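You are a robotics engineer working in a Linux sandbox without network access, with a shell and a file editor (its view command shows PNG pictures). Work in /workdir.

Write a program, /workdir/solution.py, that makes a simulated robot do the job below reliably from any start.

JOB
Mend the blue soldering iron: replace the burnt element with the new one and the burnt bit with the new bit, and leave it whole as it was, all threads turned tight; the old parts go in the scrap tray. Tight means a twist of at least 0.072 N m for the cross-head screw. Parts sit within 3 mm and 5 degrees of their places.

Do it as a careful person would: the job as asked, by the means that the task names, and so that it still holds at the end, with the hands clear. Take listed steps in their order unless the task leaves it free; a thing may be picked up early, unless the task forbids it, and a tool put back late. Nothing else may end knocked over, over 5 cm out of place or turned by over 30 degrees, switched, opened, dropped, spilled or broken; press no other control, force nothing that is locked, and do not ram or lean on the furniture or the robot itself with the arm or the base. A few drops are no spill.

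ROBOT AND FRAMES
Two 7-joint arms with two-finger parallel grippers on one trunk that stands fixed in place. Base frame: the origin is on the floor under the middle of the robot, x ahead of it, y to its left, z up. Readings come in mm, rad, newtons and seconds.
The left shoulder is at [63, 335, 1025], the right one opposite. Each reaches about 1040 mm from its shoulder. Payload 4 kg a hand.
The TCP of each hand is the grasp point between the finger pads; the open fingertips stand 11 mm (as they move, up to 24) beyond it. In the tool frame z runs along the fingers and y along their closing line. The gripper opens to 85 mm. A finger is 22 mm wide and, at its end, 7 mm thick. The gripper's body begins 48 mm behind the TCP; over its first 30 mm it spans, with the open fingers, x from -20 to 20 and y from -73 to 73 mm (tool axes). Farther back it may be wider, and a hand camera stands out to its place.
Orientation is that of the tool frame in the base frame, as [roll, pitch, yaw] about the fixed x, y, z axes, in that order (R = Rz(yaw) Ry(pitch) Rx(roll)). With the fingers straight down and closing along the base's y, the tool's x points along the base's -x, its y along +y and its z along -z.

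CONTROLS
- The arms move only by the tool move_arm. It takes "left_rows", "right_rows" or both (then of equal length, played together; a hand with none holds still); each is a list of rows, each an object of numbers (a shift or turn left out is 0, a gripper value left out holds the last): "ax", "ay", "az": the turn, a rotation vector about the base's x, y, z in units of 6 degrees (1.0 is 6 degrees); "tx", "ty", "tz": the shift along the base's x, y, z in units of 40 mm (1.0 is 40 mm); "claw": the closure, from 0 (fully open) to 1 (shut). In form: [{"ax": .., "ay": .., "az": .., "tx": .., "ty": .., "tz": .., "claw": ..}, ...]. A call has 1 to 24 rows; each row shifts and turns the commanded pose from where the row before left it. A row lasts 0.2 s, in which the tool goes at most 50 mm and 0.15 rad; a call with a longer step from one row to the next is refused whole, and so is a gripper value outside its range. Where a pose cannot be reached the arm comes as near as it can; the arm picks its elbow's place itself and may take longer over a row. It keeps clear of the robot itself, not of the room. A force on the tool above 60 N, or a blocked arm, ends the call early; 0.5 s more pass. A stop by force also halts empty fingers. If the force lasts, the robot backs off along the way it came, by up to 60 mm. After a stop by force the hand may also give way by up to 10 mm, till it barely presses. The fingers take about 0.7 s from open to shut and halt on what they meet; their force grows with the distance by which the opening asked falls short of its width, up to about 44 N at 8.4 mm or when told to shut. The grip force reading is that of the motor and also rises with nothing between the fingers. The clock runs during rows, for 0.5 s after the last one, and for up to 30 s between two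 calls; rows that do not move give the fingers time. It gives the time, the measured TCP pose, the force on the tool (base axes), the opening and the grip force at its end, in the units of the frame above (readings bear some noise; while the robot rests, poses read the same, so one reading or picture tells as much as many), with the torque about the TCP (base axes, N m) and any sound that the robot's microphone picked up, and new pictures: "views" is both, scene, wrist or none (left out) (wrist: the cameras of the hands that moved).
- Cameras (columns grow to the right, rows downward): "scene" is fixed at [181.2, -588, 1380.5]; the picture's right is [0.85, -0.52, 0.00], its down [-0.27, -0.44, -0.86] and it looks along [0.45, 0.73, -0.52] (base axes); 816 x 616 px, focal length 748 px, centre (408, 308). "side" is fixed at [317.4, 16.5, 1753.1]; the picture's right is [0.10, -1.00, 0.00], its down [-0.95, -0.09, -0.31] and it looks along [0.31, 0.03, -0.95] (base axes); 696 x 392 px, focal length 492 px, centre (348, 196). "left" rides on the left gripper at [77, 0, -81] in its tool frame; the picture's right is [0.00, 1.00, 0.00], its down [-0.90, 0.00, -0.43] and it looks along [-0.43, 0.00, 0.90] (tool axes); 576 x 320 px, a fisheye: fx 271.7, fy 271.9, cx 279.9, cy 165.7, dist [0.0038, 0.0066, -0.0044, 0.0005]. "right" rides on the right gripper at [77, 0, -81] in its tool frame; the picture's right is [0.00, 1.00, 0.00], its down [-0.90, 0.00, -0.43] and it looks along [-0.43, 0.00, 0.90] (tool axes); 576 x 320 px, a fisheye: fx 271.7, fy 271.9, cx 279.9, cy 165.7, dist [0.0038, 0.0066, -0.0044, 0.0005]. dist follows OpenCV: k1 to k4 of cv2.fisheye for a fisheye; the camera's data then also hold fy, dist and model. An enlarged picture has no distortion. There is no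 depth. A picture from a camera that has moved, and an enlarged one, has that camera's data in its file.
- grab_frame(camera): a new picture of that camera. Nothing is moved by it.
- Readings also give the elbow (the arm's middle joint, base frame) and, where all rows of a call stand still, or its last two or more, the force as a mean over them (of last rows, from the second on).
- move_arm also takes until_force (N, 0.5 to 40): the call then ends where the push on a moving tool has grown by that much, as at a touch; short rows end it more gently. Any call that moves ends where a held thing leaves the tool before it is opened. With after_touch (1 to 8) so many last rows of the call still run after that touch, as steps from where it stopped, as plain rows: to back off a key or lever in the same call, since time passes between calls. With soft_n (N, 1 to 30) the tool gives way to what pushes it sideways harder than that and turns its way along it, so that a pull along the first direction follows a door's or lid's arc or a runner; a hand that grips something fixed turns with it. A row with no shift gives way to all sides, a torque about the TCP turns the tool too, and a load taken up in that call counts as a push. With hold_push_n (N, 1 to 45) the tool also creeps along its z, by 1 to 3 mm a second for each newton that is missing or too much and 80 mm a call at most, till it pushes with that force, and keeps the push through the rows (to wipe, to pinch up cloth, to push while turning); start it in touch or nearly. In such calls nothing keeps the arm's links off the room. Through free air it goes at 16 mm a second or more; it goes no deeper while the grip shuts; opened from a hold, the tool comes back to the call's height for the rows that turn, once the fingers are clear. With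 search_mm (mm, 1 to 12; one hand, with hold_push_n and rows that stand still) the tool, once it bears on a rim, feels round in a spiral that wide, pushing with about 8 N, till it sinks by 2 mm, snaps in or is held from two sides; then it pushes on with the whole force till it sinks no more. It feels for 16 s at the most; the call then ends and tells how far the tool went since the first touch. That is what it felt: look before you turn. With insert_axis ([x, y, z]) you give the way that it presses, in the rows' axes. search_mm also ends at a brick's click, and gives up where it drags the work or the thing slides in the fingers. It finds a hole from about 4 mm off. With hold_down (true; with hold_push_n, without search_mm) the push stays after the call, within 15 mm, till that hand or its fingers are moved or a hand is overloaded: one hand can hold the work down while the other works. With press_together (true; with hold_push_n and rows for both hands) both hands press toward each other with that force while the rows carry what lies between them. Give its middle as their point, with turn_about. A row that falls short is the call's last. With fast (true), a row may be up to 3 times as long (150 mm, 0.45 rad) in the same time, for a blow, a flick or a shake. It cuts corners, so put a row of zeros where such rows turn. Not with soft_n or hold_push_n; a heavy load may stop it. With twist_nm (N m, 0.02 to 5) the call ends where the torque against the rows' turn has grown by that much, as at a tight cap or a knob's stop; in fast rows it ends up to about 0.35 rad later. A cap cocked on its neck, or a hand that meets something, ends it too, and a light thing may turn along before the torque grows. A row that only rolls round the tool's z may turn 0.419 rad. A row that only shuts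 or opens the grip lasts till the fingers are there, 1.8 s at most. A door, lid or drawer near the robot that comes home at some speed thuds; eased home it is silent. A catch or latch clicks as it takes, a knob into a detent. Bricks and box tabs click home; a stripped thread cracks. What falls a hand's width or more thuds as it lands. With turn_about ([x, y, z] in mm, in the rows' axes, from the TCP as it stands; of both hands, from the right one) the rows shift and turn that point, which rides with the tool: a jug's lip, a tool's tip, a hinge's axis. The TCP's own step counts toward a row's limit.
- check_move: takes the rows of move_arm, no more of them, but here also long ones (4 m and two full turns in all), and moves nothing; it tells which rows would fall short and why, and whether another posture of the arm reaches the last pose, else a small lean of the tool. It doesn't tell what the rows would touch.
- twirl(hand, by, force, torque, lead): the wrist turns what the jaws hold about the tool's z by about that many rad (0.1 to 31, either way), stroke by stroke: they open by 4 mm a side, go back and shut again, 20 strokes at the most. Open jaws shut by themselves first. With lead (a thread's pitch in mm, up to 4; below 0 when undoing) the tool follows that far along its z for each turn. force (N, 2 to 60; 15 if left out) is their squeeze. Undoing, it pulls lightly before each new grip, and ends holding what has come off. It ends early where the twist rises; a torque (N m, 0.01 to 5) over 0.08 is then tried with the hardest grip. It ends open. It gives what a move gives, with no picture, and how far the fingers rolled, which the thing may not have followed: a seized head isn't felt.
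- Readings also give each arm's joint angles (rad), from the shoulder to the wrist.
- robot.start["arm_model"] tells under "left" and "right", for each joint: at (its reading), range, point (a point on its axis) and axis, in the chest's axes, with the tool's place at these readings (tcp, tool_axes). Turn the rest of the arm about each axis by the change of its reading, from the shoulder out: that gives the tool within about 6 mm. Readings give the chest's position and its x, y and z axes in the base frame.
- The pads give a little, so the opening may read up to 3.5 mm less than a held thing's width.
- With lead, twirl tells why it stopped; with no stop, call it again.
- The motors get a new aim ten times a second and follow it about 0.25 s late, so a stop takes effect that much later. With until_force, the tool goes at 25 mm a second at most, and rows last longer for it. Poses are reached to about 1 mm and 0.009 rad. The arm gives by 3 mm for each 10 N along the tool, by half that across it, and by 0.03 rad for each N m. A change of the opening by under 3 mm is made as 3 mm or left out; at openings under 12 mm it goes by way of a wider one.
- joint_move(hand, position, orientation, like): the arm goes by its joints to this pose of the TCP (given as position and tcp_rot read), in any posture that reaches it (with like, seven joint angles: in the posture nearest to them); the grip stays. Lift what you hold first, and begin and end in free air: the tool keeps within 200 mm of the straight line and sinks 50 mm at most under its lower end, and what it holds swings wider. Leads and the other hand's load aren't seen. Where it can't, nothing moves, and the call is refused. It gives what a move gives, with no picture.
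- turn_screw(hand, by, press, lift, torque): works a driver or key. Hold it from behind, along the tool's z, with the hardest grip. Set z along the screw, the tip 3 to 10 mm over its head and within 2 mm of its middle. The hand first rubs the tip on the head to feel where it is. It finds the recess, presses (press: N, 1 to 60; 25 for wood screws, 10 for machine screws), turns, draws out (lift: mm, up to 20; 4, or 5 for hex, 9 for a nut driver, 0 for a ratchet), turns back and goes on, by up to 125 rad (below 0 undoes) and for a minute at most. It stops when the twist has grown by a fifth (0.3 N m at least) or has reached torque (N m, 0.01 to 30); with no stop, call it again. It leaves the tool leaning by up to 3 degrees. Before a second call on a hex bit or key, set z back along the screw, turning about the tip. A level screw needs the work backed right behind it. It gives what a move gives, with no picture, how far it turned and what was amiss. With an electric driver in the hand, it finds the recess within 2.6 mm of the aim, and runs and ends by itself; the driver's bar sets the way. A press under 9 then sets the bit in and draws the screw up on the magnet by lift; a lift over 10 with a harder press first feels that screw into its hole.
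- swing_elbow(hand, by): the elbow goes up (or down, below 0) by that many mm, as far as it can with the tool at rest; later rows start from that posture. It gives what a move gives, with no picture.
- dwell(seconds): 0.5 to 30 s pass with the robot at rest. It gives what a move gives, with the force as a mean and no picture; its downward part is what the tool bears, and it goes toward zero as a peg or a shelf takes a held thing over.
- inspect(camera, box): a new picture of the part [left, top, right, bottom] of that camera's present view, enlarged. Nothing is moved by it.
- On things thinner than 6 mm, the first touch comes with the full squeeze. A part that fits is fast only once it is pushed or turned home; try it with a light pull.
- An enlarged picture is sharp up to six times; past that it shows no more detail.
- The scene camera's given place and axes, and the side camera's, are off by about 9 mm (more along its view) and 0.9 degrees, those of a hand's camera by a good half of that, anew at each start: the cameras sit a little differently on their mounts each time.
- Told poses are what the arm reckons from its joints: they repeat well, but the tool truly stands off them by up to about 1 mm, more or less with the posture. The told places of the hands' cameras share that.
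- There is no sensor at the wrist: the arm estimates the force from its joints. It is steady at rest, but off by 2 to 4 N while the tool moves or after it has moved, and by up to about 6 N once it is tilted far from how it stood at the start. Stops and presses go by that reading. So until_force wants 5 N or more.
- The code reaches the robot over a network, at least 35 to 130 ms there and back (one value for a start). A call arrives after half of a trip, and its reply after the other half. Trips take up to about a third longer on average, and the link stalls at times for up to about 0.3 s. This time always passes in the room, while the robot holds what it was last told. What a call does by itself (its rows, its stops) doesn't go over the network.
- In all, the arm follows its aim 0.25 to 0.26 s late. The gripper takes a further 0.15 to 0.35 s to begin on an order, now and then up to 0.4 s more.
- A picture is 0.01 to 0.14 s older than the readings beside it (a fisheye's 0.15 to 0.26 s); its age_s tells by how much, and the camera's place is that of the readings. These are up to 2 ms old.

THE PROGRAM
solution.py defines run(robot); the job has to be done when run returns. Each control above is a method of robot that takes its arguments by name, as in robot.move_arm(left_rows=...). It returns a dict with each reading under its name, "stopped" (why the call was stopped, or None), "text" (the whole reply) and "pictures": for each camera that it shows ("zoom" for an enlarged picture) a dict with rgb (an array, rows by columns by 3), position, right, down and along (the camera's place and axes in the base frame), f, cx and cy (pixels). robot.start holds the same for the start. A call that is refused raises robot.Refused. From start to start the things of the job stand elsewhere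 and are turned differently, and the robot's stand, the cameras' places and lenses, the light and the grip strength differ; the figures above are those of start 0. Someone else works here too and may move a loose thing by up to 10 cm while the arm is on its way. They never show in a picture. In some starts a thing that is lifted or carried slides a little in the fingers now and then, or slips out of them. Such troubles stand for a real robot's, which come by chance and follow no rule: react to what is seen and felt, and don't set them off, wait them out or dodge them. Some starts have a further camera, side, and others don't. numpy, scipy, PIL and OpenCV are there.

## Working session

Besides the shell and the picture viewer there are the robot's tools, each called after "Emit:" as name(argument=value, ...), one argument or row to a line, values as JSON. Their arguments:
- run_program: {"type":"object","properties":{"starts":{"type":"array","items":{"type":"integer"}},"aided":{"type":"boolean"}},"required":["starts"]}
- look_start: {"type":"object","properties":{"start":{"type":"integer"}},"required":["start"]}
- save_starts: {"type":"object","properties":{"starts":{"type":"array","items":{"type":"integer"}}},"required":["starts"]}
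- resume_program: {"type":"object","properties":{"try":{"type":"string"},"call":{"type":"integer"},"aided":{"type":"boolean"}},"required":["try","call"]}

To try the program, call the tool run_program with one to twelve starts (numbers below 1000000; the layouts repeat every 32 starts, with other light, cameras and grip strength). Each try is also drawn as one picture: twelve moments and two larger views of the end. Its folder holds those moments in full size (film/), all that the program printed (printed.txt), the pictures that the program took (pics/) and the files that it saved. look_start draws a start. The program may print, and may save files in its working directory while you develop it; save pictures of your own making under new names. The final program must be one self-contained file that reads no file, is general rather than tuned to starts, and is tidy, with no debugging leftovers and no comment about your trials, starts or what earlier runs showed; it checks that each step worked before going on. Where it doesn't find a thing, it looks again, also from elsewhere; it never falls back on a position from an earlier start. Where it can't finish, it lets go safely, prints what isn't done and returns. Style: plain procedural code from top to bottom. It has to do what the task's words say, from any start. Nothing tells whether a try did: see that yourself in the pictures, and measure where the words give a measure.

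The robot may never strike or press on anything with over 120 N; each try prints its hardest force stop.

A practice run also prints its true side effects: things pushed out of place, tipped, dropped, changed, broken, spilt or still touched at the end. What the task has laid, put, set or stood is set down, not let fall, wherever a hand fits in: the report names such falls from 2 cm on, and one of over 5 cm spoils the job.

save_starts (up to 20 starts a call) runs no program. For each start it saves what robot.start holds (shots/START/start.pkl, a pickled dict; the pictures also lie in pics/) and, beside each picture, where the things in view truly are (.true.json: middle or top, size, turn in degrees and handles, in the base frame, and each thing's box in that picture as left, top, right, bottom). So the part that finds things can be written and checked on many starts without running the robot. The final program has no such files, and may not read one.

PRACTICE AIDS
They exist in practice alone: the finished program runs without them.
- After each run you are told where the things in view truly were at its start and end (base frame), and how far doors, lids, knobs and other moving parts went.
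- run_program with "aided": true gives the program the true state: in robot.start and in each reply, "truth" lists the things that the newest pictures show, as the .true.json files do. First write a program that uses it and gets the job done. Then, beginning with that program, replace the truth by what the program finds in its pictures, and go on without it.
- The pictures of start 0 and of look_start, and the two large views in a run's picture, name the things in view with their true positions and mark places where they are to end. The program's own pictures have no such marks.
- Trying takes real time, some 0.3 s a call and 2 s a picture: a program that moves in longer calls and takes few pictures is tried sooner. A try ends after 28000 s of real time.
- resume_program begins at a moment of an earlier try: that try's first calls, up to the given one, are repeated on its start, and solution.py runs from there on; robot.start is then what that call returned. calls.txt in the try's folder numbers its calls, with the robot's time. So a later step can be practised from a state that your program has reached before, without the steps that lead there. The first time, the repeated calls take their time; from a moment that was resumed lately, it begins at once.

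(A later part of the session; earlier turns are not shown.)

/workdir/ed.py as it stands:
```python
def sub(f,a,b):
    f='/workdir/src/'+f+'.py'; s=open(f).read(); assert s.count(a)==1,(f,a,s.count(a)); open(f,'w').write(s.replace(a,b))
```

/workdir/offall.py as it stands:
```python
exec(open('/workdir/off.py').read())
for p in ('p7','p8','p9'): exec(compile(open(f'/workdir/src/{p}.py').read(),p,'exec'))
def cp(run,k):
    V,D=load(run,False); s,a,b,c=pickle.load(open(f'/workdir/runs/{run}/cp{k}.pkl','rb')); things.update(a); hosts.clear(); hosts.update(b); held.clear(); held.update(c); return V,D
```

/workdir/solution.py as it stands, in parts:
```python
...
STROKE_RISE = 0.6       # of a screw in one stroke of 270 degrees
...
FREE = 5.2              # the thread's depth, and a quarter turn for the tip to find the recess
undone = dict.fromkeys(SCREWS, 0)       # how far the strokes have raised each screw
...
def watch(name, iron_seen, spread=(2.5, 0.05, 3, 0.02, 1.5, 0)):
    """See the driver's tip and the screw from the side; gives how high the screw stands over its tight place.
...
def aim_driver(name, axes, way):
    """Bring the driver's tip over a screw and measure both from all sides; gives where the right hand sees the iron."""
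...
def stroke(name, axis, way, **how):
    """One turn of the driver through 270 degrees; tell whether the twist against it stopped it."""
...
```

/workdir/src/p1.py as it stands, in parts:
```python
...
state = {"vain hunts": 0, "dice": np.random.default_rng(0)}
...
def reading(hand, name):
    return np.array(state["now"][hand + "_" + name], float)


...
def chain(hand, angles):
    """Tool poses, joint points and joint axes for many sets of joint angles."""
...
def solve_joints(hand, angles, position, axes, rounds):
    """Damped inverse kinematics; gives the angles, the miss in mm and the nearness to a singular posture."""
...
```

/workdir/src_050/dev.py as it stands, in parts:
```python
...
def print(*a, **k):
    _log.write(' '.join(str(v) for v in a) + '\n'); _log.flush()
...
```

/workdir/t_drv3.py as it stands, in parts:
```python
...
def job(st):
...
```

```bash
cd /workdir && cat src/p6.py src/p7.py
```

```text
# ---------------------------------------------------------------- finding the things

SCREWS = {"first screw": 180, "second screw": 300, "third screw": 60}       # their bearings on the iron
# Feet of the parts in their hosts' frames; the iron's origin is the middle of the flange's top.
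ELEMENT_SEAT, BIT_SEAT, SPARE_BIT_SEAT = (0, 0, -12.5), (0, 0, 64), (45, 0, 6)
TIGHT, LOOSE = -9.5, -4.5
LEAFLET_GAP = 225       # the leaflet leans at least so far behind the iron
WORK_AREA = (620, 0), (215, 520)
OVERVIEWS = ((600, 250, 1100, 170, 5), (500, 230, 1080, 170, 30), (470, 70, 1120, 180, 25), (580, 330, 1080, 90, 25),
             (560, 260, 1090, 20, 0))


def upright(point):
    return np.array(point, float), np.eye(3)


def screw_seat(name, height):
    return upright(22 * heading(SCREWS[name]) + height * UP)


def put_on(name, host, seat):
    things[name], hosts[name] = join(things[host], seat), host


def group(name):
    """The names of a thing's host and of all that sits on it, the host first."""
    host = hosts.get(name, name)
    return [host] + [guest for guest in things if hosts.get(guest) == host]


def parts_of(names):
    return [(kind_of(name), things[name]) for name in names]


def middle_of(name):
    return place(things[name], SHAPES[kind_of(name)]["spot"])


def move_group(names, frame):
    things.update(zip(names, [own for _, own in carried(parts_of(names), frame)]))


def overviews(hand, askew=0):
    views = []
    park(other_hand(hand))
    for x, y, z, side, tilt in OVERVIEWS:
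        tool = np.array([x, y * SIDE[hand], z], float), tool_axes(side * SIDE[hand] + askew, tilt)
        begin_route(hand, [[tool]], width(hand))
        views.append(snap(hand, (120, 0, 440, 320)))
    park(hand)
    return views


def survey():
    """Calibrate both cameras and find all the things of the job."""
    views, heights = [], []
    for hand in HANDS:
        own = overviews(hand)
        pad_views = [snap(hand, (130, 180, 430, 320))]
        set_fingers(hand, 8)
        pad_views.append(snap(hand, (230, 180, 330, 280)))
        set_fingers(hand, 85)
        heights.append(calibrate(hand, own, pad_views))
        views += own
    state["bench"], stations[:] = np.mean(heights), views
    guests = {"iron": {"old element": upright(ELEMENT_SEAT), "old bit": upright(BIT_SEAT),
                       **{name: screw_seat(name, TIGHT) for name in SCREWS}},
              "spares": {"new bit": upright(SPARE_BIT_SEAT)}}
    for name in ("iron", "tray", "rack", "spares", "driver", "new element"):
        parts = [(kind_of(name), upright((0, 0, 0)))]
        parts += [(kind_of(guest), seat) for guest, seat in guests.get(name, {}).items()]
        frame, quality = search(views, parts, *WORK_AREA)
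        if quality < 0.5:
            views += overviews("left", 25) + overviews("right", 25)
            frame, quality = search(views, parts, *WORK_AREA)
        if quality < 0.45:
            raise Failed("the %s was not found" % name)
        things[name] = frame
        for guest, seat in guests.get(name, {}).items():
            put_on(guest, name, seat)
    things["leaflet"] = upright((*things["iron"][0][:2] + (LEAFLET_GAP, 0), state["bench"]))
    record_bench()


def record_bench():
    """Take closer views of the bench and of the iron's stand; a dropped part is found by what changes in them."""
    state["first places"] = dict(things)
    for hand in HANDS:
        for spot in (500, 400), (730, 400), (730, 170), (500, 170):
            stations.extend(look_over(hand, np.multiply(spot, (1, SIDE[hand])), 240, 250, [25]))
        for side in (70 * SIDE[hand], 145 * SIDE[hand]):
            stations.extend(look_over(hand, things["iron"][0][:2] + 35 * heading(side)[:2], 200, 250, [55], side))


def iron_is_bare(view):
    """Whether the iron shows its blue top, with no element on it."""
    points = place(things["iron"], [18 * heading(degrees) for degrees in range(0, 360, 15)])
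    return rate_colour([view], points, "blue", 1).sum() > 0


def sight(hand, name, rise=0):
    """Measure where a thing's host stands now; gives the view if it was seen. On the iron it looks so high up."""
    names = group(name)
    parts, shape = parts_of(names), SHAPES[kind_of(names[0])]
    enough = 0.38 if lies(things[names[0]]) else 0.45
    middle = middle_of(names[0])
    if names[0] == "iron":
        view = look(hand, middle + (10 + rise / 2) * UP, 45 + 0.6 * rise)
        frame, quality = refine([view], parts[:1] if iron_is_bare(view) else parts, (2, 2, 2, 0, 0, 0.7))
    else:
        small, lean = parts[0][0] in SMALL, 2 * (parts[0][1][1][2, 2] < 0.9)
        view = look(hand, middle, shape["size"] + (30 if small else 70))
        near = refine_loose([view], parts, (2, 2, 2, lean, lean, 10 if "profile" in shape else 2))
        far = search([view], parts, middle[:2], [7 if small else 110] * 2)
        frame, quality = far if far[1] > near[1] + 0.05 else near
        if shape is SHAPES["element"] and quality > enough:
            frame = refine([view], carried(parts, frame), (0, 0, 0, 0, 0, 30))[0]
        if "edges" in shape and names != ["rack"] and frame[1][:, 0] @ parts[0][1][1][:, 0] < 0:
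            frame, quality = refine([view], carried(parts, spun(frame, 180)), (1, 1, 1, 0, 0, 1))
    if quality < enough:
        return None
    move_group(names, frame)
    return view


def seen_at(view, name):
    """Whether a part is seen where it should sit on its host; its pose is brought up to date."""
    frame, quality = refine([view], parts_of([name]), (0.7, 0.7, 1.5, 0.7, 0.7, 2 if kind_of(name) == "element" else 0))
    if quality < 0.5 and hosts[name] == "spares":       # that hole is wide enough for the bit to lean
        frame, quality = refine([view], parts_of([name]), (1, 1, 1, 3, 3, 0))
    seen = quality > 0.3 and not (hosts[name] == "iron" and iron_is_bare(view))
    if seen:
        things[name] = frame
    return seen


def confirm(hand, name, rise=0):
    """Look for a thing where it should be, also from higher up, else search the bench; tell whether it was there."""
    for attempt in range(3):
        if attempt:
            shift_by(hand, 30 * UP - 15 * pose(hand)[1][:, 2], step=10, until_force=10)
        view = sight(hand, name, rise)
        if name not in hosts and kind_of(name) in SMALL:
            return True     # it was found from other sides, and the grip will tell
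        if view and (name not in hosts or seen_at(view, name)):
            return True
    lost = name if view else group(name)[0]
    if lost == "iron":
        raise Failed("the iron is not seen")
    hunt(lost, things[lost][0])
    return False


def look_over(hand, spot, height, reach, tilts, toward=180):
    """Views of all within reach of a spot on the bench, with the wrist toward a bearing, if there is room."""
    target, views = np.array([*spot, state["bench"]]), []
    asides, rises = np.array(list(itertools.product(range(-165, 180, 15), (0, 60, 130)))).T
    park(other_hand(hand))
    for tilt in tilts:
        routes = [[backed((target, tool_axes(toward + aside, tilt)), height + rise)]
                  for aside, rise in zip(asides, rises)]
        eyes = np.array([place(tool, MOUNT[0]) for tool, in routes])
        hidden = np.min([gaps(target + share * (eyes - target), 0) for share in np.linspace(0.3, 0.8, 11)], 0) < 5
        with contextlib.suppress(NoWay):
            begin_route(hand, routes, width(hand), extra=np.abs(asides) / 25 + rises / 60 + 3 * hidden)
            if hand not in held and width(hand) < 80:
                set_fingers(hand, 85)
            views.append(look(hand, target, reach))
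    return views


def suspects(shape, place_lost):
    """Look again from the stations, the nearest first; gives the middle, the reach and the view of each new patch."""
    def distance(view):
        return np.linalg.norm(on_level(view, view["centre"], state["bench"])[:2] - place_lost[:2]) + camera(view)[0][2]

    for station in sorted(stations, key=distance):
        hand, patches = station["hand"], []
        park(other_hand(hand))
        if not travel(hand, station["posture"]) or move_to(hand, station["tool"], until_force=10):
            continue
        if hand not in held and width(hand) < 80:
            set_fingers(hand, 85)
        view = snap(hand, station["box"])
        view["changes"] = changes(station, view)
        count, labels = cv2.connectedComponents(cv2.dilate(view["changes"], np.ones((9, 9))))
        for label in range(1, count):
            points = on_level(view, np.argwhere(labels * view["changes"] == label)[:, ::-1], state["bench"] + 5)[:, :2]
            low, high = points.min(0), points.max(0)
            area = len(points) * (np.linalg.norm(camera(view)[0] - (*low, state["bench"])) / view["f"]) ** 2
            if area > shape["size"] ** 2 / 25 and (np.abs(low + high) / 2 < (980, 640)).all():
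                patches.append(((low + high) / 2, np.minimum((high - low) / 2 + 4 * shape["grain"], 130), view))
        yield from sorted(patches, key=lambda patch: np.linalg.norm(patch[0] - place_lost[:2]))


def over_tray(points):
    return (np.abs(place(invert(things["tray"]), points)[..., :2]) < (79, 59)).all()


def sightings(name, parts, place_lost):
    """Search all that is new on the bench, last the scrap and the place where the thing was; gives each finding."""
    kind, shape, passed, last = parts[0][0], SHAPES[parts[0][0]], [], []
    tilts = ((25, 55), (10, 45), (35, 62))[state["vain hunts"] % 3]

    def examine(middle, reach, clue):
        views = next((views for other, size, views in passed
                      if (np.abs(middle - other) + reach < size + 12).all()), None)
        if not views:
            toward = bearing(camera(clue)[0][:2] - middle - (30, 0)) if clue else 180
            views = look_over(HANDS[bool(middle[1] < 0)], middle, 170 if kind in SMALL else 270,
                              reach.max() + shape["size"], tilts, toward)
            passed.append((middle, reach, views))
        return search(views, parts, middle, reach, clue if kind in SMALL else None) if views else (None, 0)

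    for patch in suspects(shape, place_lost):
        if "tray" not in things or not over_tray((*patch[0], 0)):
            yield examine(*patch)
        elif not name.startswith("new"):
            last.append(patch)
    for patch in last + [(place_lost[:2], np.array([110, 110]), None)] * (kind not in SMALL):
        yield examine(*patch)


def hunt(name, place_lost=(*WORK_AREA[0], 0)):
    """Find a thing anywhere on the bench."""
    names = [name] if name in hosts else group(name)
    likely, sure = (0.3, 0.5) if kind_of(name) in SMALL else (0.38, 0.44)
    best = None, likely
    last_known = {each: things.pop(each) for each in names if each in things}
    parts = [(kind_of(each), last_known.get(each, upright(place_lost))) for each in names]
    try:
        for found in sightings(name, parts, place_lost):
            best = max(best, found, key=lambda each: each[1])
            if best[1] > sure:
                break
    finally:
        things.update(last_known)
    state["vain hunts"] += best[1] <= sure      # the next one looks from other sides
    if best[0] is None:
        raise Failed("the %s was not found again" % name)
    hosts.pop(name, None)
    things.update(zip(names, [own for _, own in carried(parts, best[0])]))
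    beyond = np.clip(middle_of(name)[0] + 14 - things["leaflet"][0][0], 0, 50)
    things["leaflet"] = shifted(things["leaflet"], beyond * X)      # it cannot stand where the thing lies
    for hand in HANDS:
        park(hand)


# ---------------------------------------------------------------- taking, carrying and setting down

# Grips as (tilt of the tool against the part's axis, height on the part, where that point lies in the tool frame).
GRIPS = {
    ("screw", "standing"): [(74, 11.5, (-11.7, 0, 22.1)), (66, 11.5, (-11.4, 0, 23.6))],
    ("screw", "lying"): [(90, 11.5, (-11, 0, 21.5))],
    ("bit", "standing"): [(75, 39, (0, 0, 18)), (62, 41, (0, 0, 18))],
    ("bit", "lying"): [(90, 39, (0, 0, 21.5))],
    ("element", "standing"): [(tilt, 32, (0, 0, 15)) for tilt in (70, 58)] + [(80, 65, (0, 0, 15))],
    ("element", "lying"): [(75, 32, (0, 0, 15)), (88, 55, (0, 0, 15))],
    ("driver", "lying"): [(90, 86, (0, 0, 13))],
}
# Holds for a thing that is hard to get at: the height on the part, the gap that the fingers need there,
# their skew against its axis and their roll about it.
HOLDS = {
    "screw": [(14, 9, 0, 0), (9.5, 19, 90, 0)] + [(11, 17, skew, 0) for skew in (-35, 35)],
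    "bit": [(39, 8, 0, 0), (12, 8, 0, 0), (31, 62, 90, 0)] + [(z, 22, skew, 0) for z in (39, 12) for skew in (-30, 30)],
    "element": [(z, 18 + skew ** 2 / 60, skew, roll) for skew, roll in ((0, 0), (0, -35), (0, 35), (-30, 0), (30, 0))
                for z in (55, 32, 85)],
    "driver": [(z, gap, 0, roll) for roll in (0, -25, 25) for z, gap in ((86, 27), (35, 33))] + [(125, 6, 0, 0)],
}
OPENING = {"screw": 17, "bit": 22, "element": 40, "driver": 42}
DEEPEST = {"screw": 9.5, "bit": 23, "element": 11, "driver": 0}      # how far a part goes into a hole


def grip_pose(frame, toward, tilt, height, spot):
    """The tool's pose for a grip on a round part, with the wrist in the direction toward."""
    axes = frame[1] @ tool_axes(bearing(toward @ frame[1]), tilt)
    return place(frame, (0, 0, height)) - axes @ spot, axes


def on_iron(frame):
    off = frame[0] - things["iron"][0]
    return np.linalg.norm(off[:2]) < 30 and off[2] > -20


def rise_of(frame):
    """How far over the flange there is something to see, if the work is on the iron."""
    return max((frame[0] - things["iron"][0])[2], 0)


def clear_of_tube(name, frame, tool):
    """A screw on the iron can be reached only from the outside."""
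    if kind_of(name) != "screw" or not on_iron(frame):
        return True
    return unit((frame[0] - things["iron"][0])[:2]) @ unit(-tool[1][:2, 2]) > np.cos(np.radians(35))


def ways_to_take(name, grip):
    """Directions for the wrist, and for each the route into the grip and up."""
    frame = things[name]
    towards = [heading(side) for side in range(0, 360, 6)] if stands(frame) else [UP]
    tools = [(toward, grip_pose(frame, toward, *grip)) for toward in towards]
    tools = [(toward, tool) for toward, tool in tools if clear_of_tube(name, frame, tool)]
    return [toward for toward, _ in tools], [[backed(tool, 55), tool, shifted(tool, 30 * UP)] for _, tool in tools]


def ways_to_set(name, grasp, goals):
    """Numbers and spins of the goals, and for each the route: look-out, before, above, at the goal and away."""
    kind, choices, routes = kind_of(name), [], []
    for number, goal in enumerate(goals):
        spins = (range(0, 360, 60 if kind == "element" else 6) if stands(goal)
                 else [bearing(UP @ goal[1]) - bearing(-grasp[1][2])])
        for spin in spins:
            tool = join(spun(goal, spin), invert(grasp))
            if clear_of_tube(name, goal, tool):
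                above = shifted(tool, (DEEPEST[kind] + 14 if stands(goal) else 100) * UP)
                before = look_out = shifted(above, -70 * stands(goal) * unit(tool[1][:, 2] * (1, 1, 0)))
                if on_iron(goal):
                    look_out = things["iron"][0] - tool[1] @ (-10, 55 * (kind == "element"), 125), tool[1]
                choices.append((number, spin))
                routes.append([look_out, before, above, tool, backed(tool, 55)])
    return choices, routes


def choose_grip(name, goals, hands):
    """The cost, hand and grip that do best for taking the thing to one of the goals, and the posture there."""
    kind, rated = kind_of(name), []
    for hand in hands:
        for rank, grip in enumerate(GRIPS[kind, "standing" if stands(things[name]) else "lying"]):
            routes = ways_to_take(name, grip)[1]
            costs, postures = rate_routes(hand, routes, OPENING[kind], [name])
            cost, posture = costs.min() + 15 * (costs.min() > 10), None
            if goals and cost <= 10:
                routes = ways_to_set(name, join(invert(routes[0][1]), things[name]), goals)[1]
                costs, postures = rate_routes(hand, routes, OPENING[kind], [name], postures[costs.argmin()])
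                cost, posture = cost + costs.min(), postures[costs.argmin()]
            rated.append((cost + 0.4 * rank, hand, grip, posture))
    return min(rated, key=lambda each: each[0])


def fit_grasp(hand, view, spread, slide=0, swing=0):
    """Fit the held thing to a view, after sliding it along its axis and swinging it about the fingers' closing line.

    spread is in the tool's axes. Gives the thing's pose and the fit's quality.
    """
    (name, grasp), pads = held[hand], join(pose(hand), upright(16 * UP))
    guess = join((pads[0], pads[1] @ about(Y, swing)), shifted(join(grasp, upright(slide * UP)), -16 * UP))
    parts = [("pivot", pads), (kind_of(name), guess)]
    frame, quality = refine([view], parts, spread)
    return carried(parts, frame)[1][1], quality


def see_grasp(hand, view=None, spread=(1.5, 0.3, 1.5, 0.3, 2, 0.3)):
    """Measure how the held thing lies between the fingers; tell whether it was seen."""
    name, grasp = held[hand]
    shape, wider = SHAPES[kind_of(name)], 2.5 * np.array(spread)
    view = view or look(hand, place(join(pose(hand), grasp), shape["spot"]), shape["size"] + 15)
    near, far = fit_grasp(hand, view, spread), fit_grasp(hand, view, wider)
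    frame, quality = far if far[1] > near[1] + 0.08 else near
    if kind_of(name) == "element":      # its long tube can slide far without falling out
        slips = itertools.product(place(invert(grasp), 16 * UP)[2] - np.arange(20, 105, 8), (-15, 0, 15))
        far = max((fit_grasp(hand, view, wider, *slip) for slip in slips), key=lambda each: each[1])
        frame, quality = far if far[1] > quality + 0.1 else (frame, quality)
        frame = refine([view], [("element", frame)], (0, 0, 0, 0, 0, 6))[0]
    if quality > 0.3:
        held[hand] = name, join(invert(pose(hand)), frame)
    return quality > 0.3


def back_off(hand, opening, distance):
    set_fingers(hand, opening)
    move_to(hand, backed(pose(hand), distance), step=15)


def grip_and_lift(hand, name, tool, spot, thinnest, thickest):
    """Move into the grip, shut the fingers and lift; tell whether the thing came along, else back off."""
    kind, opening = kind_of(name), width(hand)
    stopped = move_to(hand, backed(tool, 30)) or move_to(hand, backed(tool, 3), step=5, until_force=8)
    if not stopped:
        settle(hand, spot, place(tool, spot), 0.7, 3)
        if kind in SMALL and lies(things[name]):     # a thin part is gripped with the fingertips on the bench
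            shift_by(hand, -4 * UP, step=2, until_force=6)
        set_fingers(hand, 0)
    if stopped or not thinnest < width(hand) < thickest:
        empty = width(hand) < 3
        back_off(hand, opening, 55)
        if empty or kind in SMALL and name not in hosts:
            hunt(name, middle_of(name))
        return False
    frame, host = things.pop(name), hosts.pop(name, None)
    homes.setdefault(name, frame)
    sideways = (place(tool, spot) - place(pose(hand), spot)) @ tool[1][:, 1]
    held[hand] = name, shifted(join(invert(pose(hand)), frame), -sideways * Y)
    if shift_by(hand, (DEEPEST[kind] + 12) * UP, step=4, until_force=15 if kind == "screw" else 40):
        del held[hand]
        things[name] = frame
        hosts.update({name: host} if host else {})
        back_off(hand, opening, 55)
        raise Failed("the %s does not come off" % name)
    return True


def loose_grip(name, hold, side, tilt):
    """A grip with the pads' lowest corner: the tool's pose and the spot in its frame.

    For a lying part, side counts from its axis.
    """
    (height, gap, skew, roll), frame = hold, things[name]
    axes = tool_axes(side + lies(frame) * (bearing(frame[1][:, 2]) + skew), tilt)
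    inset = (min(THICKNESS[kind_of(name)] / 2, 9) - 1) / np.abs(axes[2]).sum()
    spot, axes = np.array([inset - 11, 0, fingertip(gap) - inset]), about(frame[1][:, 2], roll) @ axes
    return (place(frame, (0, 0, height)) - axes @ spot, axes), spot


def set_in_the_open(hand, spot, tilt):
    """Set the held thing down on a free place where it can be taken well; it is held at that spot of the tool frame."""
    name, grasp = held[hand]
    kind, options = kind_of(name), []
    body = place(grasp, np.linspace(0, SHAPES[kind]["profile"][-1][0], 9)[:, None] * UP)
    for x, y, side in itertools.product((480, 520, 560), range(-300, 301, 40), range(0, 360, 45)):
        axes = tool_axes(side, tilt)
        tool = np.array([x, y, state["bench"] + 12]) - axes @ spot, axes
        points = place(tool, body)
        room = min(gaps(points, 0, bench=False).min(), points[:, 0].min() - BENCH_EDGE + 10, 90)
        options.append((0.005 * abs(y) + 0.1 * (90 - room) + state["dice"].uniform(0, 2), tool))
    costs, tools = zip(*sorted(options, key=lambda each: each[0])[:60])
    grips = [grip_pose(shifted(join(tool, grasp), 20 * UP), UP, *GRIPS[kind, "lying"][0]) for tool in tools]
    costs += np.mean([rate_routes(each, [[grip] for grip in grips], OPENING[kind] + 20)[0].clip(0, 12)
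                      for each in HANDS], 0)
    tool = tools[begin_route(hand, [[shifted(tool, 80 * UP), tool] for tool in tools], width(hand) + 12, extra=costs)]
    shift_by(hand, -110 * UP, step=3, until_force=6)
    del held[hand]
    back_off(hand, width(hand) + 12, 90)
    hunt(name, place(tool, spot))


def lay_in_the_open(name):
    """Move a thing that is hard to get at to a free place, gripping it from whatever side there is room."""
    holds, sides, rated = HOLDS[kind_of(name)], list(itertools.product((0, 180), (0, 25, 45, 62))), []
    if not lies(things[name]):
        holds, sides = holds[:1], list(itertools.product(range(0, 360, 15), (45, 62)))
    for hand, (rank, hold) in itertools.product(HANDS, enumerate(holds)):
        tools = [loose_grip(name, hold, *side)[0] for side in sides]
        routes = [[backed(tool, 55), tool, shifted(tool, 30 * UP)] for tool in tools]
        cost = rate_routes(hand, routes, hold[1] + 10, [name])[0].min()
        rated.append((cost + 2 * rank / len(holds) + state["dice"].uniform(0, 1.5), hand, hold, routes))
    _, hand, hold, routes = min(rated, key=lambda each: each[0])
    park(other_hand(hand))
    set_fingers(hand, hold[1] + 10)
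    best = begin_route(hand, routes, hold[1] + 10, [name], limit=48)        # the fingers may brush what is next to it
    if confirm(hand, name):
        (tool, spot), tilt = loose_grip(name, hold, *sides[best]), sides[best][1] * lies(things[name])
        thinnest = max(min(hold[1], THICKNESS[kind_of(name)]) - 4, 3)
        if close(tool, routes[best][1], 5, 10) and grip_and_lift(hand, name, tool, spot, thinnest, hold[1] + 3):
            set_in_the_open(hand, spot, tilt)


def take(name, goals=(), hands=HANDS):
    """Grip a thing and lift it clear; gives the hand, or None if the thing turned out to be elsewhere."""
    kind = kind_of(name)
    for misses in range(9):
        cost, hand, grip, posture = choose_grip(name, goals, hands)
        awkward = name not in hosts and (misses % 4 == 3 or kind == "screw" and not lies(things[name]))
        if awkward or cost > 15 and hosts.get(name) != "iron":
            lay_in_the_open(name)
            continue
        park(other_hand(hand))
        set_fingers(hand, OPENING[kind])
        towards, routes = ways_to_take(name, grip)
        best = begin_route(hand, routes, OPENING[kind], [name], near=posture)
        if not confirm(hand, name, rise_of(things[name])):
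            return None
        tool, widths = grip_pose(things[name], towards[best], *grip), THICKNESS[kind] + np.array([-2.5, 2.5])
        if close(tool, routes[best][1], 10, 7) and grip_and_lift(hand, name, tool, grip[2], *widths):
            return hand
    raise Failed("the %s could not be taken" % name)


def lower_into(hand, goal, depth):
    """Put the held part's foot into a hole of that depth, trying a little to each side if it lands on the rim."""
    def short():
        return (place(pose(hand), foot) - goal[0])[2]

    foot, axes = held[hand][1][0], pose(hand)[1]
    forward, across = unit(axes[:, 2] * (1, 1, 0)), axes[:, 1]
    for off in (0, 1.3 * forward, -1.3 * forward, 1.3 * across, -1.3 * across):
        mouth = goal[0] + depth * UP + off
        for height in (8, 5):
            shift_by(hand, mouth + height * UP - place(pose(hand), foot))
        settle(hand, foot, mouth + 2.5 * UP, 0.6, 3)
        shift_by(hand, -(depth + 6) * UP, step=2, until_force=6)
        if short() < -2.5:      # nothing has held it up yet
            shift_by(hand, -10 * UP, step=2, until_force=6)
        elif 1 < short() < depth - 3:
            shift_by(hand, -(short() + 4) * UP, step=2, until_force=12, soft_n=3)
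        if -9 < short() < max(2.4, depth / 3, depth - 7):
            return True
        shift_by(hand, (depth - short() + 10) * UP, step=4)
    return False


def deliver(hand, host, seats, depth=0):
    """Set the held thing on one of the seats, given in the host's frame, and let go; depth is that of a seat's hole."""
    name = held[hand][0]
    kind = kind_of(name)
    for _ in range(6):
        goals = [join(things[host], seat) if host else seat for seat in seats]
        choices, routes = ways_to_set(name, held[hand][1], goals)
        best = begin_route(hand, routes, width(hand))
        (number, spin), (_, before, _, planned, _) = choices[best], routes[best]
        if host and not confirm(hand, host, rise_of(goals[number])):
            continue
        if not see_grasp(hand) and depth:
            continue
        goal = spun(join(things[host], seats[number]) if host else seats[number], spin)
        tool = join(goal, invert(held[hand][1]))
        if not close(tool, planned, 10, 2.5):
            continue
        if depth:
            move_to(hand, before)
            stopped = move_to(hand, shifted(tool, (DEEPEST[kind] + 14) * UP), until_force=10)
            done = not stopped and lower_into(hand, goal, depth)
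        else:
            move_to(hand, shifted(tool, 15 * UP), until_force=10)
            shift_by(hand, -35 * UP, step=3, until_force=6)
            done = (pose(hand)[0] - tool[0])[2] < 6
        if done:
            del held[hand]
            things[name] = goal
            hosts.update({name: host} if depth else {})
            back_off(hand, OPENING[kind], 55 if depth else 90)
            return
        shift_by(hand, 15 * UP)
    raise Failed("the %s could not be set down" % name)
```

```bash
cd /workdir && time timeout 560 python t_kin.py 0 3 9 14 17 21 25 30
```

```text
failed []
scrapping the burnt bit          stray   1 max   6  z 1048 len  583 dq 1.7 steps 4.6 t 3
taking out the first screw       stray   0 max   0  z 1022 len  532 dq 2.3 steps 5.4 t 5
taking out the second screw      stray   0 max   0  z  929 len  242 dq 0.4 steps 1.2 t 3
taking out the third screw       stray   0 max   0  z 1007 len  710 dq 2.9 steps 6.1 t 5
scrapping the burnt element      stray   0 max   0  z  963 len  457 dq 1.7 steps 5.8 t 4
fitting the new element          stray   9 max  38  z  957 len  493 dq 2.0 steps 4.8 t 5
fitting the new bit              stray   0 max   0  z  950 len  178 dq 0.2 steps 1.0 t 6
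ALL [  1.47 982.19 456.39   1.6    4.12   4.28] stray>40: 0.0
real	2m8.282s
user	3m53.907s
sys	0m4.811s
```

```bash
cd /workdir && head -20 t_all.py && cat t_drv3.py && diff -r src_050 src
```

```text
exec(open('/workdir/offall.py').read())
import warnings; warnings.simplefilter('ignore')
def setup(st):
    s=pickle.load(open(f'/workdir/shots/{st}/start.pkl','rb')); T={}
    for f in glob.glob(f'/workdir/shots/{st}/pics/*.true.json'):
        j=json.load(open(f)); j=j if isinstance(j,list) else j.get('things',j)
        for t in j: T[t['name']]=[t]
    state.clear(); things.clear(); hosts.clear(); held.clear()
    state.update(dice=np.random.default_rng(0),now=dict(s),arms=s['arm_model'],bench=740.,mounts={h:MOUNT for h in HANDS})
    F=true_frames(T)
    if 'new element' not in F and 'new element' in T:
        t=T['new element'][0]; R=about(UP,t['yaw'])@about(Y,103.5); F['new element']=(np.array(t['centre'])-R[:,2]*49-UP*8,R)
    dice=np.random.default_rng(st); I=F['iron'][0]
    F.setdefault('rack',(np.array([dice.uniform(630,770),I[1]-dice.uniform(130,200),740]),about(UP,dice.uniform(-125,-50))))
    F.setdefault('spares',(np.array([dice.uniform(525,750),I[1]+dice.uniform(180,290),740]),about(UP,dice.uniform(-125,-50))))
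    things.update(F); things['leaflet']=upright((I[0]+LEAFLET_GAP,I[1],740))
    put_on('old element','iron',upright(ELEMENT_SEAT)); put_on('old bit','iron',upright(BIT_SEAT))
    for n in SCREWS: put_on(n,'iron',screw_seat(n,LOOSE))
    if 'spares' in things: put_on('new bit','spares',upright(SPARE_BIT_SEAT))
    for h in HANDS:
exec(open('/workdir/t_kin.py').read().split("def job")[0])
ROOM=[]
def joint_step(h,q):
    q0=reading(h,'joint angles'); L=np.linspace(q0,q,15)
    if h in held:
        at,fa,_,_=chain(h,L); B=at[:,None]+place(held[h][1],np.outer(np.linspace(104,204,6),UP))@np.swapaxes(fa,1,2)
        o=other_hand(h); th,rad=arm_balls(o,reading(o,'joint angles')[None],width(o))
        if h=='left': ROOM.append((gaps(B,3).min(),(np.linalg.norm(B[:,:,None]-th[0],axis=-1)-rad).min()))
    state['n']+=1; state['dq']+=np.abs(q-q0).max(); setq(h,q); return True
def refine(views,parts,spread): return parts[0][1],1
def look(*a): return None
def set_fingers(h,o): state['now'][h+'_gripper_width']=max(o,28)
_park=park
def park(h): state['parks']+=h in held; _park(h)
def job(st):
    setup(st); homes.clear(); state['name']='driver'; state.update(n=0,dq=0,parks=0); ROOM.clear(); out=[]
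    for h in HANDS: setq(h,reading(h,'joint angles'))
    things.setdefault('driver',(np.array([470,-313,757.]),about(UP,95)@about(Y,91.8)))
    things.pop('old bit'); hosts.pop('old bit'); t=time.time()
    try:
        for way in (1,-1):
            take('driver',hands=['right']); pass_driver('right')
            for name in SCREWS: out.append(np.degrees(np.arccos(-take_stations(name,way)[2,2])).round())
            pass_driver('left'); park('left'); deliver('right',None,[shifted(homes['driver'],6*UP)]); things['driver']=homes['driver']; park('right')
    except Failed as e: out.append(e); held.clear()
    print(st,things['iron'][0][:2].round(),[str(o) for o in out],'room',np.min(ROOM,0).round(),'steps',state['n'],'dq %.0f'%state['dq'],'parks',state['parks'],'t %.0f'%(time.time()-t),flush=True)
if __name__=='__main__':
    with Pool(2) as P: P.map(job,[int(a) for a in sys.argv[1:]],1)
diff -r src_050/p1.py src/p1.py
322c322,323
<     raised = (100, 0), (160, 0), (220, 0), (290, 0), (290, 80), (360, 60), (360, 160)
---
>     over_ends = line[:, 2].max() - state["bench"] + 20
>     raised = [(height, 0) for height in sorted((100, 160, 220, 290, over_ends))] + [(290, 80), (360, 60), (360, 160)]
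```

```bash
cd /workdir && cat > t_elb.py <<'E'
src=open('/workdir/t_drv3.py').read().split("if __name__")[0]
exec(src)
_pw=plan_way; INFO=[]
def plan_way(hand,goal,attempt):
    w=_pw(hand,goal,attempt)
    if hand in held and w:
        q0=reading(hand,'joint angles'); W=np.array(w)
        at,fa,_,_=chain(hand,W); _,miss,ease=solve_joints(hand,W,at,fa,1)
        low,high=np.array(state["arms"][hand]["range"]).T
        INFO.append((hand,W[:,3].min(),min(q0[3],goal[3]),ease.min(),np.minimum(W-low,high-W).min(),at[:,2].max(),len(w)))
    return w
def job2(st):
    INFO.clear(); job(st)
    for i in INFO:
        if i[0]=='left': print('   ',st,i[0],'j4 min %.2f (ends %.2f) ease %.3f margin %.2f zmax %.0f n %d'%i[1:],flush=True)
    print(state['arms']['left']['range'])
with Pool(2) as P: P.map(job2,[int(a) for a in sys.argv[1:]],1)
E
time timeout 560 python t_elb.py 10 17 18 21 2 29
```

```text
10 [625.  20.] ['2.0', '5.0', '5.0', '5.0', '5.0', '5.0'] room [27. 43.] steps 132 dq 71 parks 0 t 15
    10 left j4 min 0.68 (ends 0.80) ease 0.230 margin 0.28 zmax 1149 n 4
    10 left j4 min 0.49 (ends 0.63) ease 0.166 margin 0.32 zmax 1169 n 3
    10 left j4 min 0.47 (ends 0.63) ease 0.158 margin 0.26 zmax 1168 n 5
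    10 left j4 min 0.50 (ends 0.81) ease 0.167 margin 0.12 zmax 1168 n 6
    10 left j4 min 0.57 (ends 0.96) ease 0.181 margin 0.07 zmax 1169 n 10
    10 left j4 min 0.53 (ends 0.65) ease 0.164 margin 0.23 zmax 1168 n 5
    10 left j4 min 0.53 (ends 0.65) ease 0.168 margin 0.32 zmax 1168 n 3
    10 left j4 min 0.62 (ends 0.73) ease 0.047 margin 0.36 zmax 1200 n 8
17 [575. -30.] ['2.0', '5.0', '7.0', '5.0', '5.0', '2.0'] room [27. 42.] steps 137 dq 76 parks 0 t 22
    17 left j4 min 0.79 (ends 0.88) ease 0.050 margin 0.41 zmax 1241 n 10
    17 left j4 min 0.51 (ends 0.63) ease 0.171 margin 0.26 zmax 1169 n 3
    17 left j4 min 0.50 (ends 0.63) ease 0.173 margin 0.23 zmax 1168 n 5
    17 left j4 min 0.44 (ends 0.92) ease 0.157 margin 0.06 zmax 1166 n 7
    17 left j4 min 0.67 (ends 1.03) ease 0.205 margin 0.06 zmax 1168 n 11
    17 left j4 min 0.55 (ends 0.67) ease 0.170 margin 0.20 zmax 1168 n 5
    17 left j4 min 0.54 (ends 0.67) ease 0.167 margin 0.28 zmax 1169 n 3
    17 left j4 min 0.67 (ends 0.78) ease 0.066 margin 0.34 zmax 1242 n 8
[[-3.05433, 3.05433], [-2.19911, 2.19911], [-3.05433, 3.05433], [0.03491, 2.53073], [-3.05433, 3.05433], [-2.04204, 2.04204], [-3.05433, 3.05433]]
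18 [575.  20.] ['0.0', '2.0', '5.0', '5.0', '2.0', '2.0'] room [27. 43.] steps 127 dq 69 parks 0 t 21
    18 left j4 min 0.90 (ends 0.90) ease 0.284 margin 0.42 zmax 1151 n 4
    18 left j4 min 0.64 (ends 0.75) ease 0.213 margin 0.34 zmax 1171 n 3
    18 left j4 min 0.65 (ends 0.75) ease 0.215 margin 0.35 zmax 1169 n 4
    18 left j4 min 0.48 (ends 0.95) ease 0.172 margin 0.06 zmax 1168 n 7
    18 left j4 min 0.73 (ends 1.15) ease 0.226 margin 0.06 zmax 1168 n 11
    18 left j4 min 0.61 (ends 0.72) ease 0.188 margin 0.23 zmax 1169 n 5
    18 left j4 min 0.61 (ends 0.72) ease 0.188 margin 0.27 zmax 1169 n 3
    18 left j4 min 0.78 (ends 0.87) ease 0.007 margin 0.36 zmax 1248 n 10
[[-3.05433, 3.05433], [-2.19911, 2.19911], [-3.05433, 3.05433], [0.03491, 2.53073], [-3.05433, 3.05433], [-2.04204, 2.04204], [-3.05433, 3.05433]]
21 [625. -30.] ['5.0', '9.0', '9.0', '7.0', '9.0', '7.0'] room [27. 42.] steps 133 dq 73 parks 0 t 15
    21 left j4 min 0.71 (ends 0.80) ease 0.235 margin 0.33 zmax 1148 n 4
    21 left j4 min 0.46 (ends 0.60) ease 0.150 margin 0.35 zmax 1168 n 3
    21 left j4 min 0.48 (ends 0.60) ease 0.157 margin 0.37 zmax 1165 n 5
    21 left j4 min 0.57 (ends 0.89) ease 0.186 margin 0.20 zmax 1165 n 6
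    21 left j4 min 0.54 (ends 0.93) ease 0.169 margin 0.09 zmax 1169 n 10
    21 left j4 min 0.48 (ends 0.62) ease 0.147 margin 0.17 zmax 1166 n 5
    21 left j4 min 0.48 (ends 0.62) ease 0.147 margin 0.33 zmax 1166 n 3
    21 left j4 min 0.59 (ends 0.70) ease 0.063 margin 0.36 zmax 1185 n 8
[[-3.05433, 3.05433], [-2.19911, 2.19911], [-3.05433, 3.05433], [0.03491, 2.53073], [-3.05433, 3.05433], [-2.04204, 2.04204], [-3.05433, 3.05433]]
2 [625.  20.] ['2.0', '5.0', '5.0', '5.0', '5.0', '5.0'] room [27. 43.] steps 133 dq 72 parks 0 t 15
    2 left j4 min 0.69 (ends 0.80) ease 0.230 margin 0.28 zmax 1149 n 4
    2 left j4 min 0.50 (ends 0.63) ease 0.166 margin 0.32 zmax 1169 n 3
    2 left j4 min 0.47 (ends 0.63) ease 0.158 margin 0.26 zmax 1168 n 5
    2 left j4 min 0.50 (ends 0.81) ease 0.167 margin 0.12 zmax 1168 n 6
    2 left j4 min 0.57 (ends 0.96) ease 0.181 margin 0.07 zmax 1169 n 10
    2 left j4 min 0.53 (ends 0.65) ease 0.165 margin 0.23 zmax 1168 n 5
    2 left j4 min 0.53 (ends 0.65) ease 0.168 margin 0.33 zmax 1168 n 3
    2 left j4 min 0.63 (ends 0.73) ease 0.047 margin 0.36 zmax 1199 n 8
[[-3.05433, 3.05433], [-2.19911, 2.19911], [-3.05433, 3.05433], [0.03491, 2.53073], [-3.05433, 3.05433], [-2.04204, 2.04204], [-3.05433, 3.05433]]
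29 [575.  70.] ['0.0', 'nan', '3.0', '2.0', '2.0', '0.0'] room [27. 44.] steps 126 dq 67 parks 0 t 21
    29 left j4 min 1.02 (ends 1.02) ease 0.150 margin 0.28 zmax 1309 n 12
    29 left j4 min 0.66 (ends 0.76) ease 0.219 margin 0.29 zmax 1171 n 3
    29 left j4 min 0.66 (ends 0.76) ease 0.219 margin 0.29 zmax 1171 n 4
    29 left j4 min 0.51 (ends 0.95) ease 0.183 margin 0.09 zmax 1169 n 7
    29 left j4 min 1.10 (ends 1.11) ease 0.280 margin 0.28 zmax 1149 n 11
    29 left j4 min 0.77 (ends 0.86) ease 0.230 margin 0.29 zmax 1169 n 3
    29 left j4 min 0.76 (ends 0.86) ease 0.229 margin 0.28 zmax 1171 n 3
    29 left j4 min 1.18 (ends 0.91) ease 0.135 margin 0.33 zmax 1209 n 8
[[-3.05433, 3.05433], [-2.19911, 2.19911], [-3.05433, 3.05433], [0.03491, 2.53073], [-3.05433, 3.05433], [-2.04204, 2.04204], [-3.05433, 3.05433]]
[[-3.05433, 3.05433], [-2.19911, 2.19911], [-3.05433, 3.05433], [0.03491, 2.53073], [-3.05433, 3.05433], [-2.04204, 2.04204], [-3.05433, 3.05433]]
real	0m59.098s
user	1m48.981s
sys	0m1.174s
```

```bash
cd /workdir && cp -r src src_051 && python - <<'E'
from ed import sub
sub('p8','''FREE = 5.2              # the thread's depth, and a quarter turn for the tip to find the recess
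''','''FREE = 5.05             # a screw that has risen so far is off its thread
''')
sub('p8','''aim_driver(name, axes, way), 0
    for _ in range(25):
        height = watch(name, iron_seen)
        undone[name] = np.clip(undone[name], height - 1, height + 0.9)
''','''aim_driver(name, axes, way), 0
    undone[name] -= STROKE_RISE / 3     # the tip may make a quarter turn before it finds the recess
    for _ in range(25):
        height = watch(name, iron_seen)
        undone[name] = np.clip(undone[name], height - 1, height + 0.75)
''')
sub('p8','''            # A screw that has come free can jam on the tip.
            guard = {"twist_nm": 0.5} if undone[name] + STROKE_RISE > FREE else {}
            stroke(name, axis, way, undone[name] < 4, fast=True, **guard)
''','''            threaded = undone[name] < 3.8
            guard = {} if threaded else {"twist_nm": 0.5}       # a screw that has come free can jam on the tip
            stroke(name, axis, way, threaded, fast=True, **guard)
''')
sub('p9','''undone[name] = FREE - STROKE_RISE / 2''','''undone[name] = FREE - STROKE_RISE''')
E
cat src/p[1-9].py > solution.py && python -c "
import ast;s=open('solution.py').read();ast.parse(s);print(max(map(len,s.split('\n'))),len(s.split('\n')))" && diff final_044.py solution.py; python -m pyflakes solution.py 2>&1 | head
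```

```text
120 1818
322c322,323
<     raised = (100, 0), (160, 0), (220, 0), (290, 0), (290, 80), (360, 60), (360, 160)
---
>     over_ends = line[:, 2].max() - state["bench"] + 20
>     raised = [(height, 0) for height in sorted((100, 160, 220, 290, over_ends))] + [(290, 80), (360, 60), (360, 160)]
1453c1454
< FREE = 5.2              # the thread's depth, and a quarter turn for the tip to find the recess
---
> FREE = 5.05             # a screw that has risen so far is off its thread
1590,1591c1591,1595
< def stroke(name, axis, way, **how):
<     """One turn of the driver through 270 degrees; tell whether the twist against it stopped it."""
---
> def stroke(name, axis, way, threaded, **how):
>     """One turn of the driver through 270 degrees; tell whether the twist against it stopped it.
> 
>     A screw that is off its thread rides up on a tip that bears on it sideways, so the tip is drawn out slowly.
>     """
1597c1601
<     if not stopped and abs(driver_tip()[0]) > 1.2:       # straighten the driver in the fingers, against the screw
---
>     if threaded and not stopped and abs(driver_tip()[0]) > 1.2:     # straighten the driver in the fingers, on the screw
1600c1604
<     shift_by("left", 16 * axis)
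---
>     shift_by("left", 16 * axis, step=2)
1607a1612
>     undone[name] -= STROKE_RISE / 3     # the tip may make a quarter turn before it finds the recess
1610c1615
<         undone[name] = np.clip(undone[name], height - 1, height + 0.9)
---
>         undone[name] = np.clip(undone[name], height - 1, height + 0.75)
1615,1617c1620,1622
<             # A screw that has come free can jam on the tip.
<             guard = {"twist_nm": 0.5} if undone[name] + STROKE_RISE > FREE else {}
<             stroke(name, axis, way, fast=True, **guard)
---
>             threaded = undone[name] < 3.8
>             guard = {} if threaded else {"twist_nm": 0.5}       # a screw that has come free can jam on the tip
>             stroke(name, axis, way, threaded, fast=True, **guard)
1620c1625
<             stops = stops + 1 if stroke(name, axis, way, fast=not stops, twist_nm=0.5) else 0
---
>             stops = stops + 1 if stroke(name, axis, way, height < 4, fast=not stops, twist_nm=0.5) else 0
1751c1756
<         undone[name] = FREE - STROKE_RISE / 2
---
>         undone[name] = FREE - STROKE_RISE
python3.13: No module named pyflakes
```

```bash
cd /workdir && cp solution.py final_052.py && cp -r src src_052
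```

```text
(no output)
```

Emit:
run_program(
  starts=[1009,1010,1011,1012],
)

```text
start 1009: the program ran to its end; ended at 2331 s after 1175 calls; force stops 0; side effects: none; picture: runs/051_start1009/film.png
truly, at the start (base frame, mm): new element middle [525.0, 24.0, 789.0], turned -176.0 degrees; new bit middle [575.0, 121.0, 777.0], turned -125.0 degrees; cross-head screw middle [586.0, -49.0, 882.0], turned -90.0 degrees; cross-head screw middle [553.0, -30.0, 882.0], turned -90.0 degrees; burnt element middle [575.0, -30.0, 918.0], turned -90.0 degrees; burnt bit middle [575.0, -30.0, 977.0], turned -90.0 degrees; iron scrap top [679.0, -379.0, 744.0], turned -79.0 degrees
truly, at the end (base frame, mm): new element middle [576.0, -30.0, 918.0], turned 90.0 degrees; new bit middle [576.0, -30.0, 977.0], turned -114.0 degrees; cross-head screw middle [586.0, -49.0, 882.0], turned 87.0 degrees; cross-head screw middle [586.0, -11.0, 882.0], turned -3.0 degrees; cross-head screw middle [553.0, -30.0, 882.0], turned 43.0 degrees; burnt element middle [676.0, -368.0, 764.0], turned -119.0 degrees; burnt bit middle [683.0, -408.0, 748.0], turned 100.0 degrees; iron scrap top [679.0, -378.0, 744.0], turned -79.0 degrees; cross screwdriver middle [494.0, -260.0, 755.0], turned 108.0 degrees
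The iron is mended.

start 1010: the program ran to its end; ended at 3463 s after 1682 calls; force stops 0; side effects: none; picture: runs/051_start1010/film.png
truly, at the start (base frame, mm): new element middle [546.0, 307.0, 760.0], turned -113.0 degrees; new bit middle [622.0, 177.0, 777.0], turned -105.0 degrees; cross-head screw middle [586.0, 39.0, 882.0], turned -90.0 degrees; cross-head screw middle [553.0, 20.0, 882.0], turned -90.0 degrees; burnt element middle [575.0, 20.0, 918.0], turned -90.0 degrees; burnt bit middle [575.0, 20.0, 977.0], turned -90.0 degrees; iron scrap top [652.0, -376.0, 744.0], turned -96.0 degrees; cross screwdriver middle [467.0, -197.0, 755.0], turned 123.0 degrees
truly, at the end (base frame, mm): new element middle [575.0, 20.0, 918.0], turned 30.0 degrees; new bit middle [575.0, 20.0, 977.0], turned -108.0 degrees; cross-head screw middle [586.0, 1.0, 882.0], turned 86.0 degrees; cross-head screw middle [586.0, 39.0, 882.0], turned 83.0 degrees; cross-head screw middle [553.0, 20.0, 882.0], turned 78.0 degrees; burnt element middle [653.0, -392.0, 764.0], turned -137.0 degrees; burnt bit middle [657.0, -350.0, 748.0], turned 83.0 degrees; iron scrap top [653.0, -375.0, 744.0], turned -96.0 degrees; cross screwdriver middle [466.0, -198.0, 755.0], turned 121.0 degrees
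Trouble in tightening the screws: the second screw or the driver's tip is not seen
Trouble in tightening the screws: the second screw or the driver's tip is not seen
Trouble in tightening the screws: the second screw or the driver's tip is not seen
Trouble in tightening the screws: the second screw or the driver's tip is not seen
Trouble in tightening the screws: the second screw or the driver's tip is not seen
The iron is mended.

start 1011: the program ran to its end; ended at 5149 s after 2560 calls; force stops 0; side effects: none; picture: runs/051_start1011/film.png
truly, at the start (base frame, mm): new element middle [657.0, -28.0, 789.0], turned -162.0 degrees; new bit middle [487.0, 91.0, 777.0], turned -86.0 degrees; cross-head screw middle [586.0, 1.0, 882.0], turned -90.0 degrees; cross-head screw middle [586.0, 39.0, 882.0], turned -90.0 degrees; cross-head screw middle [553.0, 20.0, 882.0], turned -90.0 degrees; burnt element middle [575.0, 20.0, 918.0], turned -90.0 degrees; burnt bit middle [575.0, 20.0, 977.0], turned -90.0 degrees; iron scrap top [610.0, -368.0, 744.0], turned -75.0 degrees; cross screwdriver middle [446.0, -153.0, 755.0], turned 57.0 degrees; spares block middle [483.0, 136.0, 751.0], turned -86.0 degrees; screw block middle [641.0, -166.0, 751.0], turned -70.0 degrees
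truly, at the end (base frame, mm): new element middle [575.0, 20.0, 918.0], turned -150.0 degrees; new bit middle [487.0, 91.0, 777.0], turned -86.0 degrees; cross-head screw middle [624.0, -135.0, 761.0], turned 162.0 degrees; cross-head screw middle [635.0, -165.0, 761.0], turned -104.0 degrees; cross-head screw middle [614.0, -108.0, 761.0], turned 107.0 degrees; burnt element middle [614.0, -382.0, 764.0], turned 109.0 degrees; burnt bit middle [603.0, -338.0, 748.0], turned 105.0 degrees; iron scrap top [610.0, -368.0, 744.0], turned -75.0 degrees; scrap tray middle [610.0, -368.0, 752.0], turned -75.0 degrees
Trouble in putting in the third screw: the third screw could not be taken
Trouble in putting in the third screw: the third screw could not be taken
Trouble in putting in the third screw: the third screw could not be taken
Trouble in putting in the third screw: the third screw could not be taken
Trouble in putting in the third screw: the third screw could not be taken
Trouble in putting in the third screw: the third screw could not be taken
Not done: putting in the third screw; putting in the second screw; putting in the first screw; tightening the screws; fitting the new bit.

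start 1012: the program ran to its end; ended at 2234 s after 1107 calls; force stops 0; side effects: none; picture: runs/051_start1012/film.png
truly, at the start (base frame, mm): new element middle [597.0, -95.0, 789.0], turned -93.0 degrees; new bit middle [554.0, 59.0, 777.0], turned -51.0 degrees; cross-head screw middle [636.0, -11.0, 882.0], turned -90.0 degrees; cross-head screw middle [603.0, -30.0, 882.0], turned -90.0 degrees; burnt element middle [625.0, -30.0, 918.0], turned -90.0 degrees; burnt bit middle [625.0, -30.0, 977.0], turned -90.0 degrees; iron scrap top [703.0, -364.0, 744.0], turned -92.0 degrees; spares block middle [525.0, 94.0, 751.0], turned -51.0 degrees; cross screwdriver middle [460.0, -138.0, 755.0], turned 106.0 degrees
truly, at the end (base frame, mm): new element middle [625.0, -30.0, 918.0], turned -91.0 degrees; new bit middle [625.0, -30.0, 977.0], turned -36.0 degrees; cross-head screw middle [636.0, -49.0, 882.0], turned 104.0 degrees; cross-head screw middle [636.0, -11.0, 882.0], turned 58.0 degrees; cross-head screw middle [603.0, -30.0, 882.0], turned 97.0 degrees; burnt element middle [703.0, -354.0, 764.0], turned -131.0 degrees; burnt bit middle [704.0, -400.0, 748.0], turned -91.0 degrees; iron scrap top [704.0, -364.0, 744.0], turned -92.0 degrees
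The iron is mended.
```

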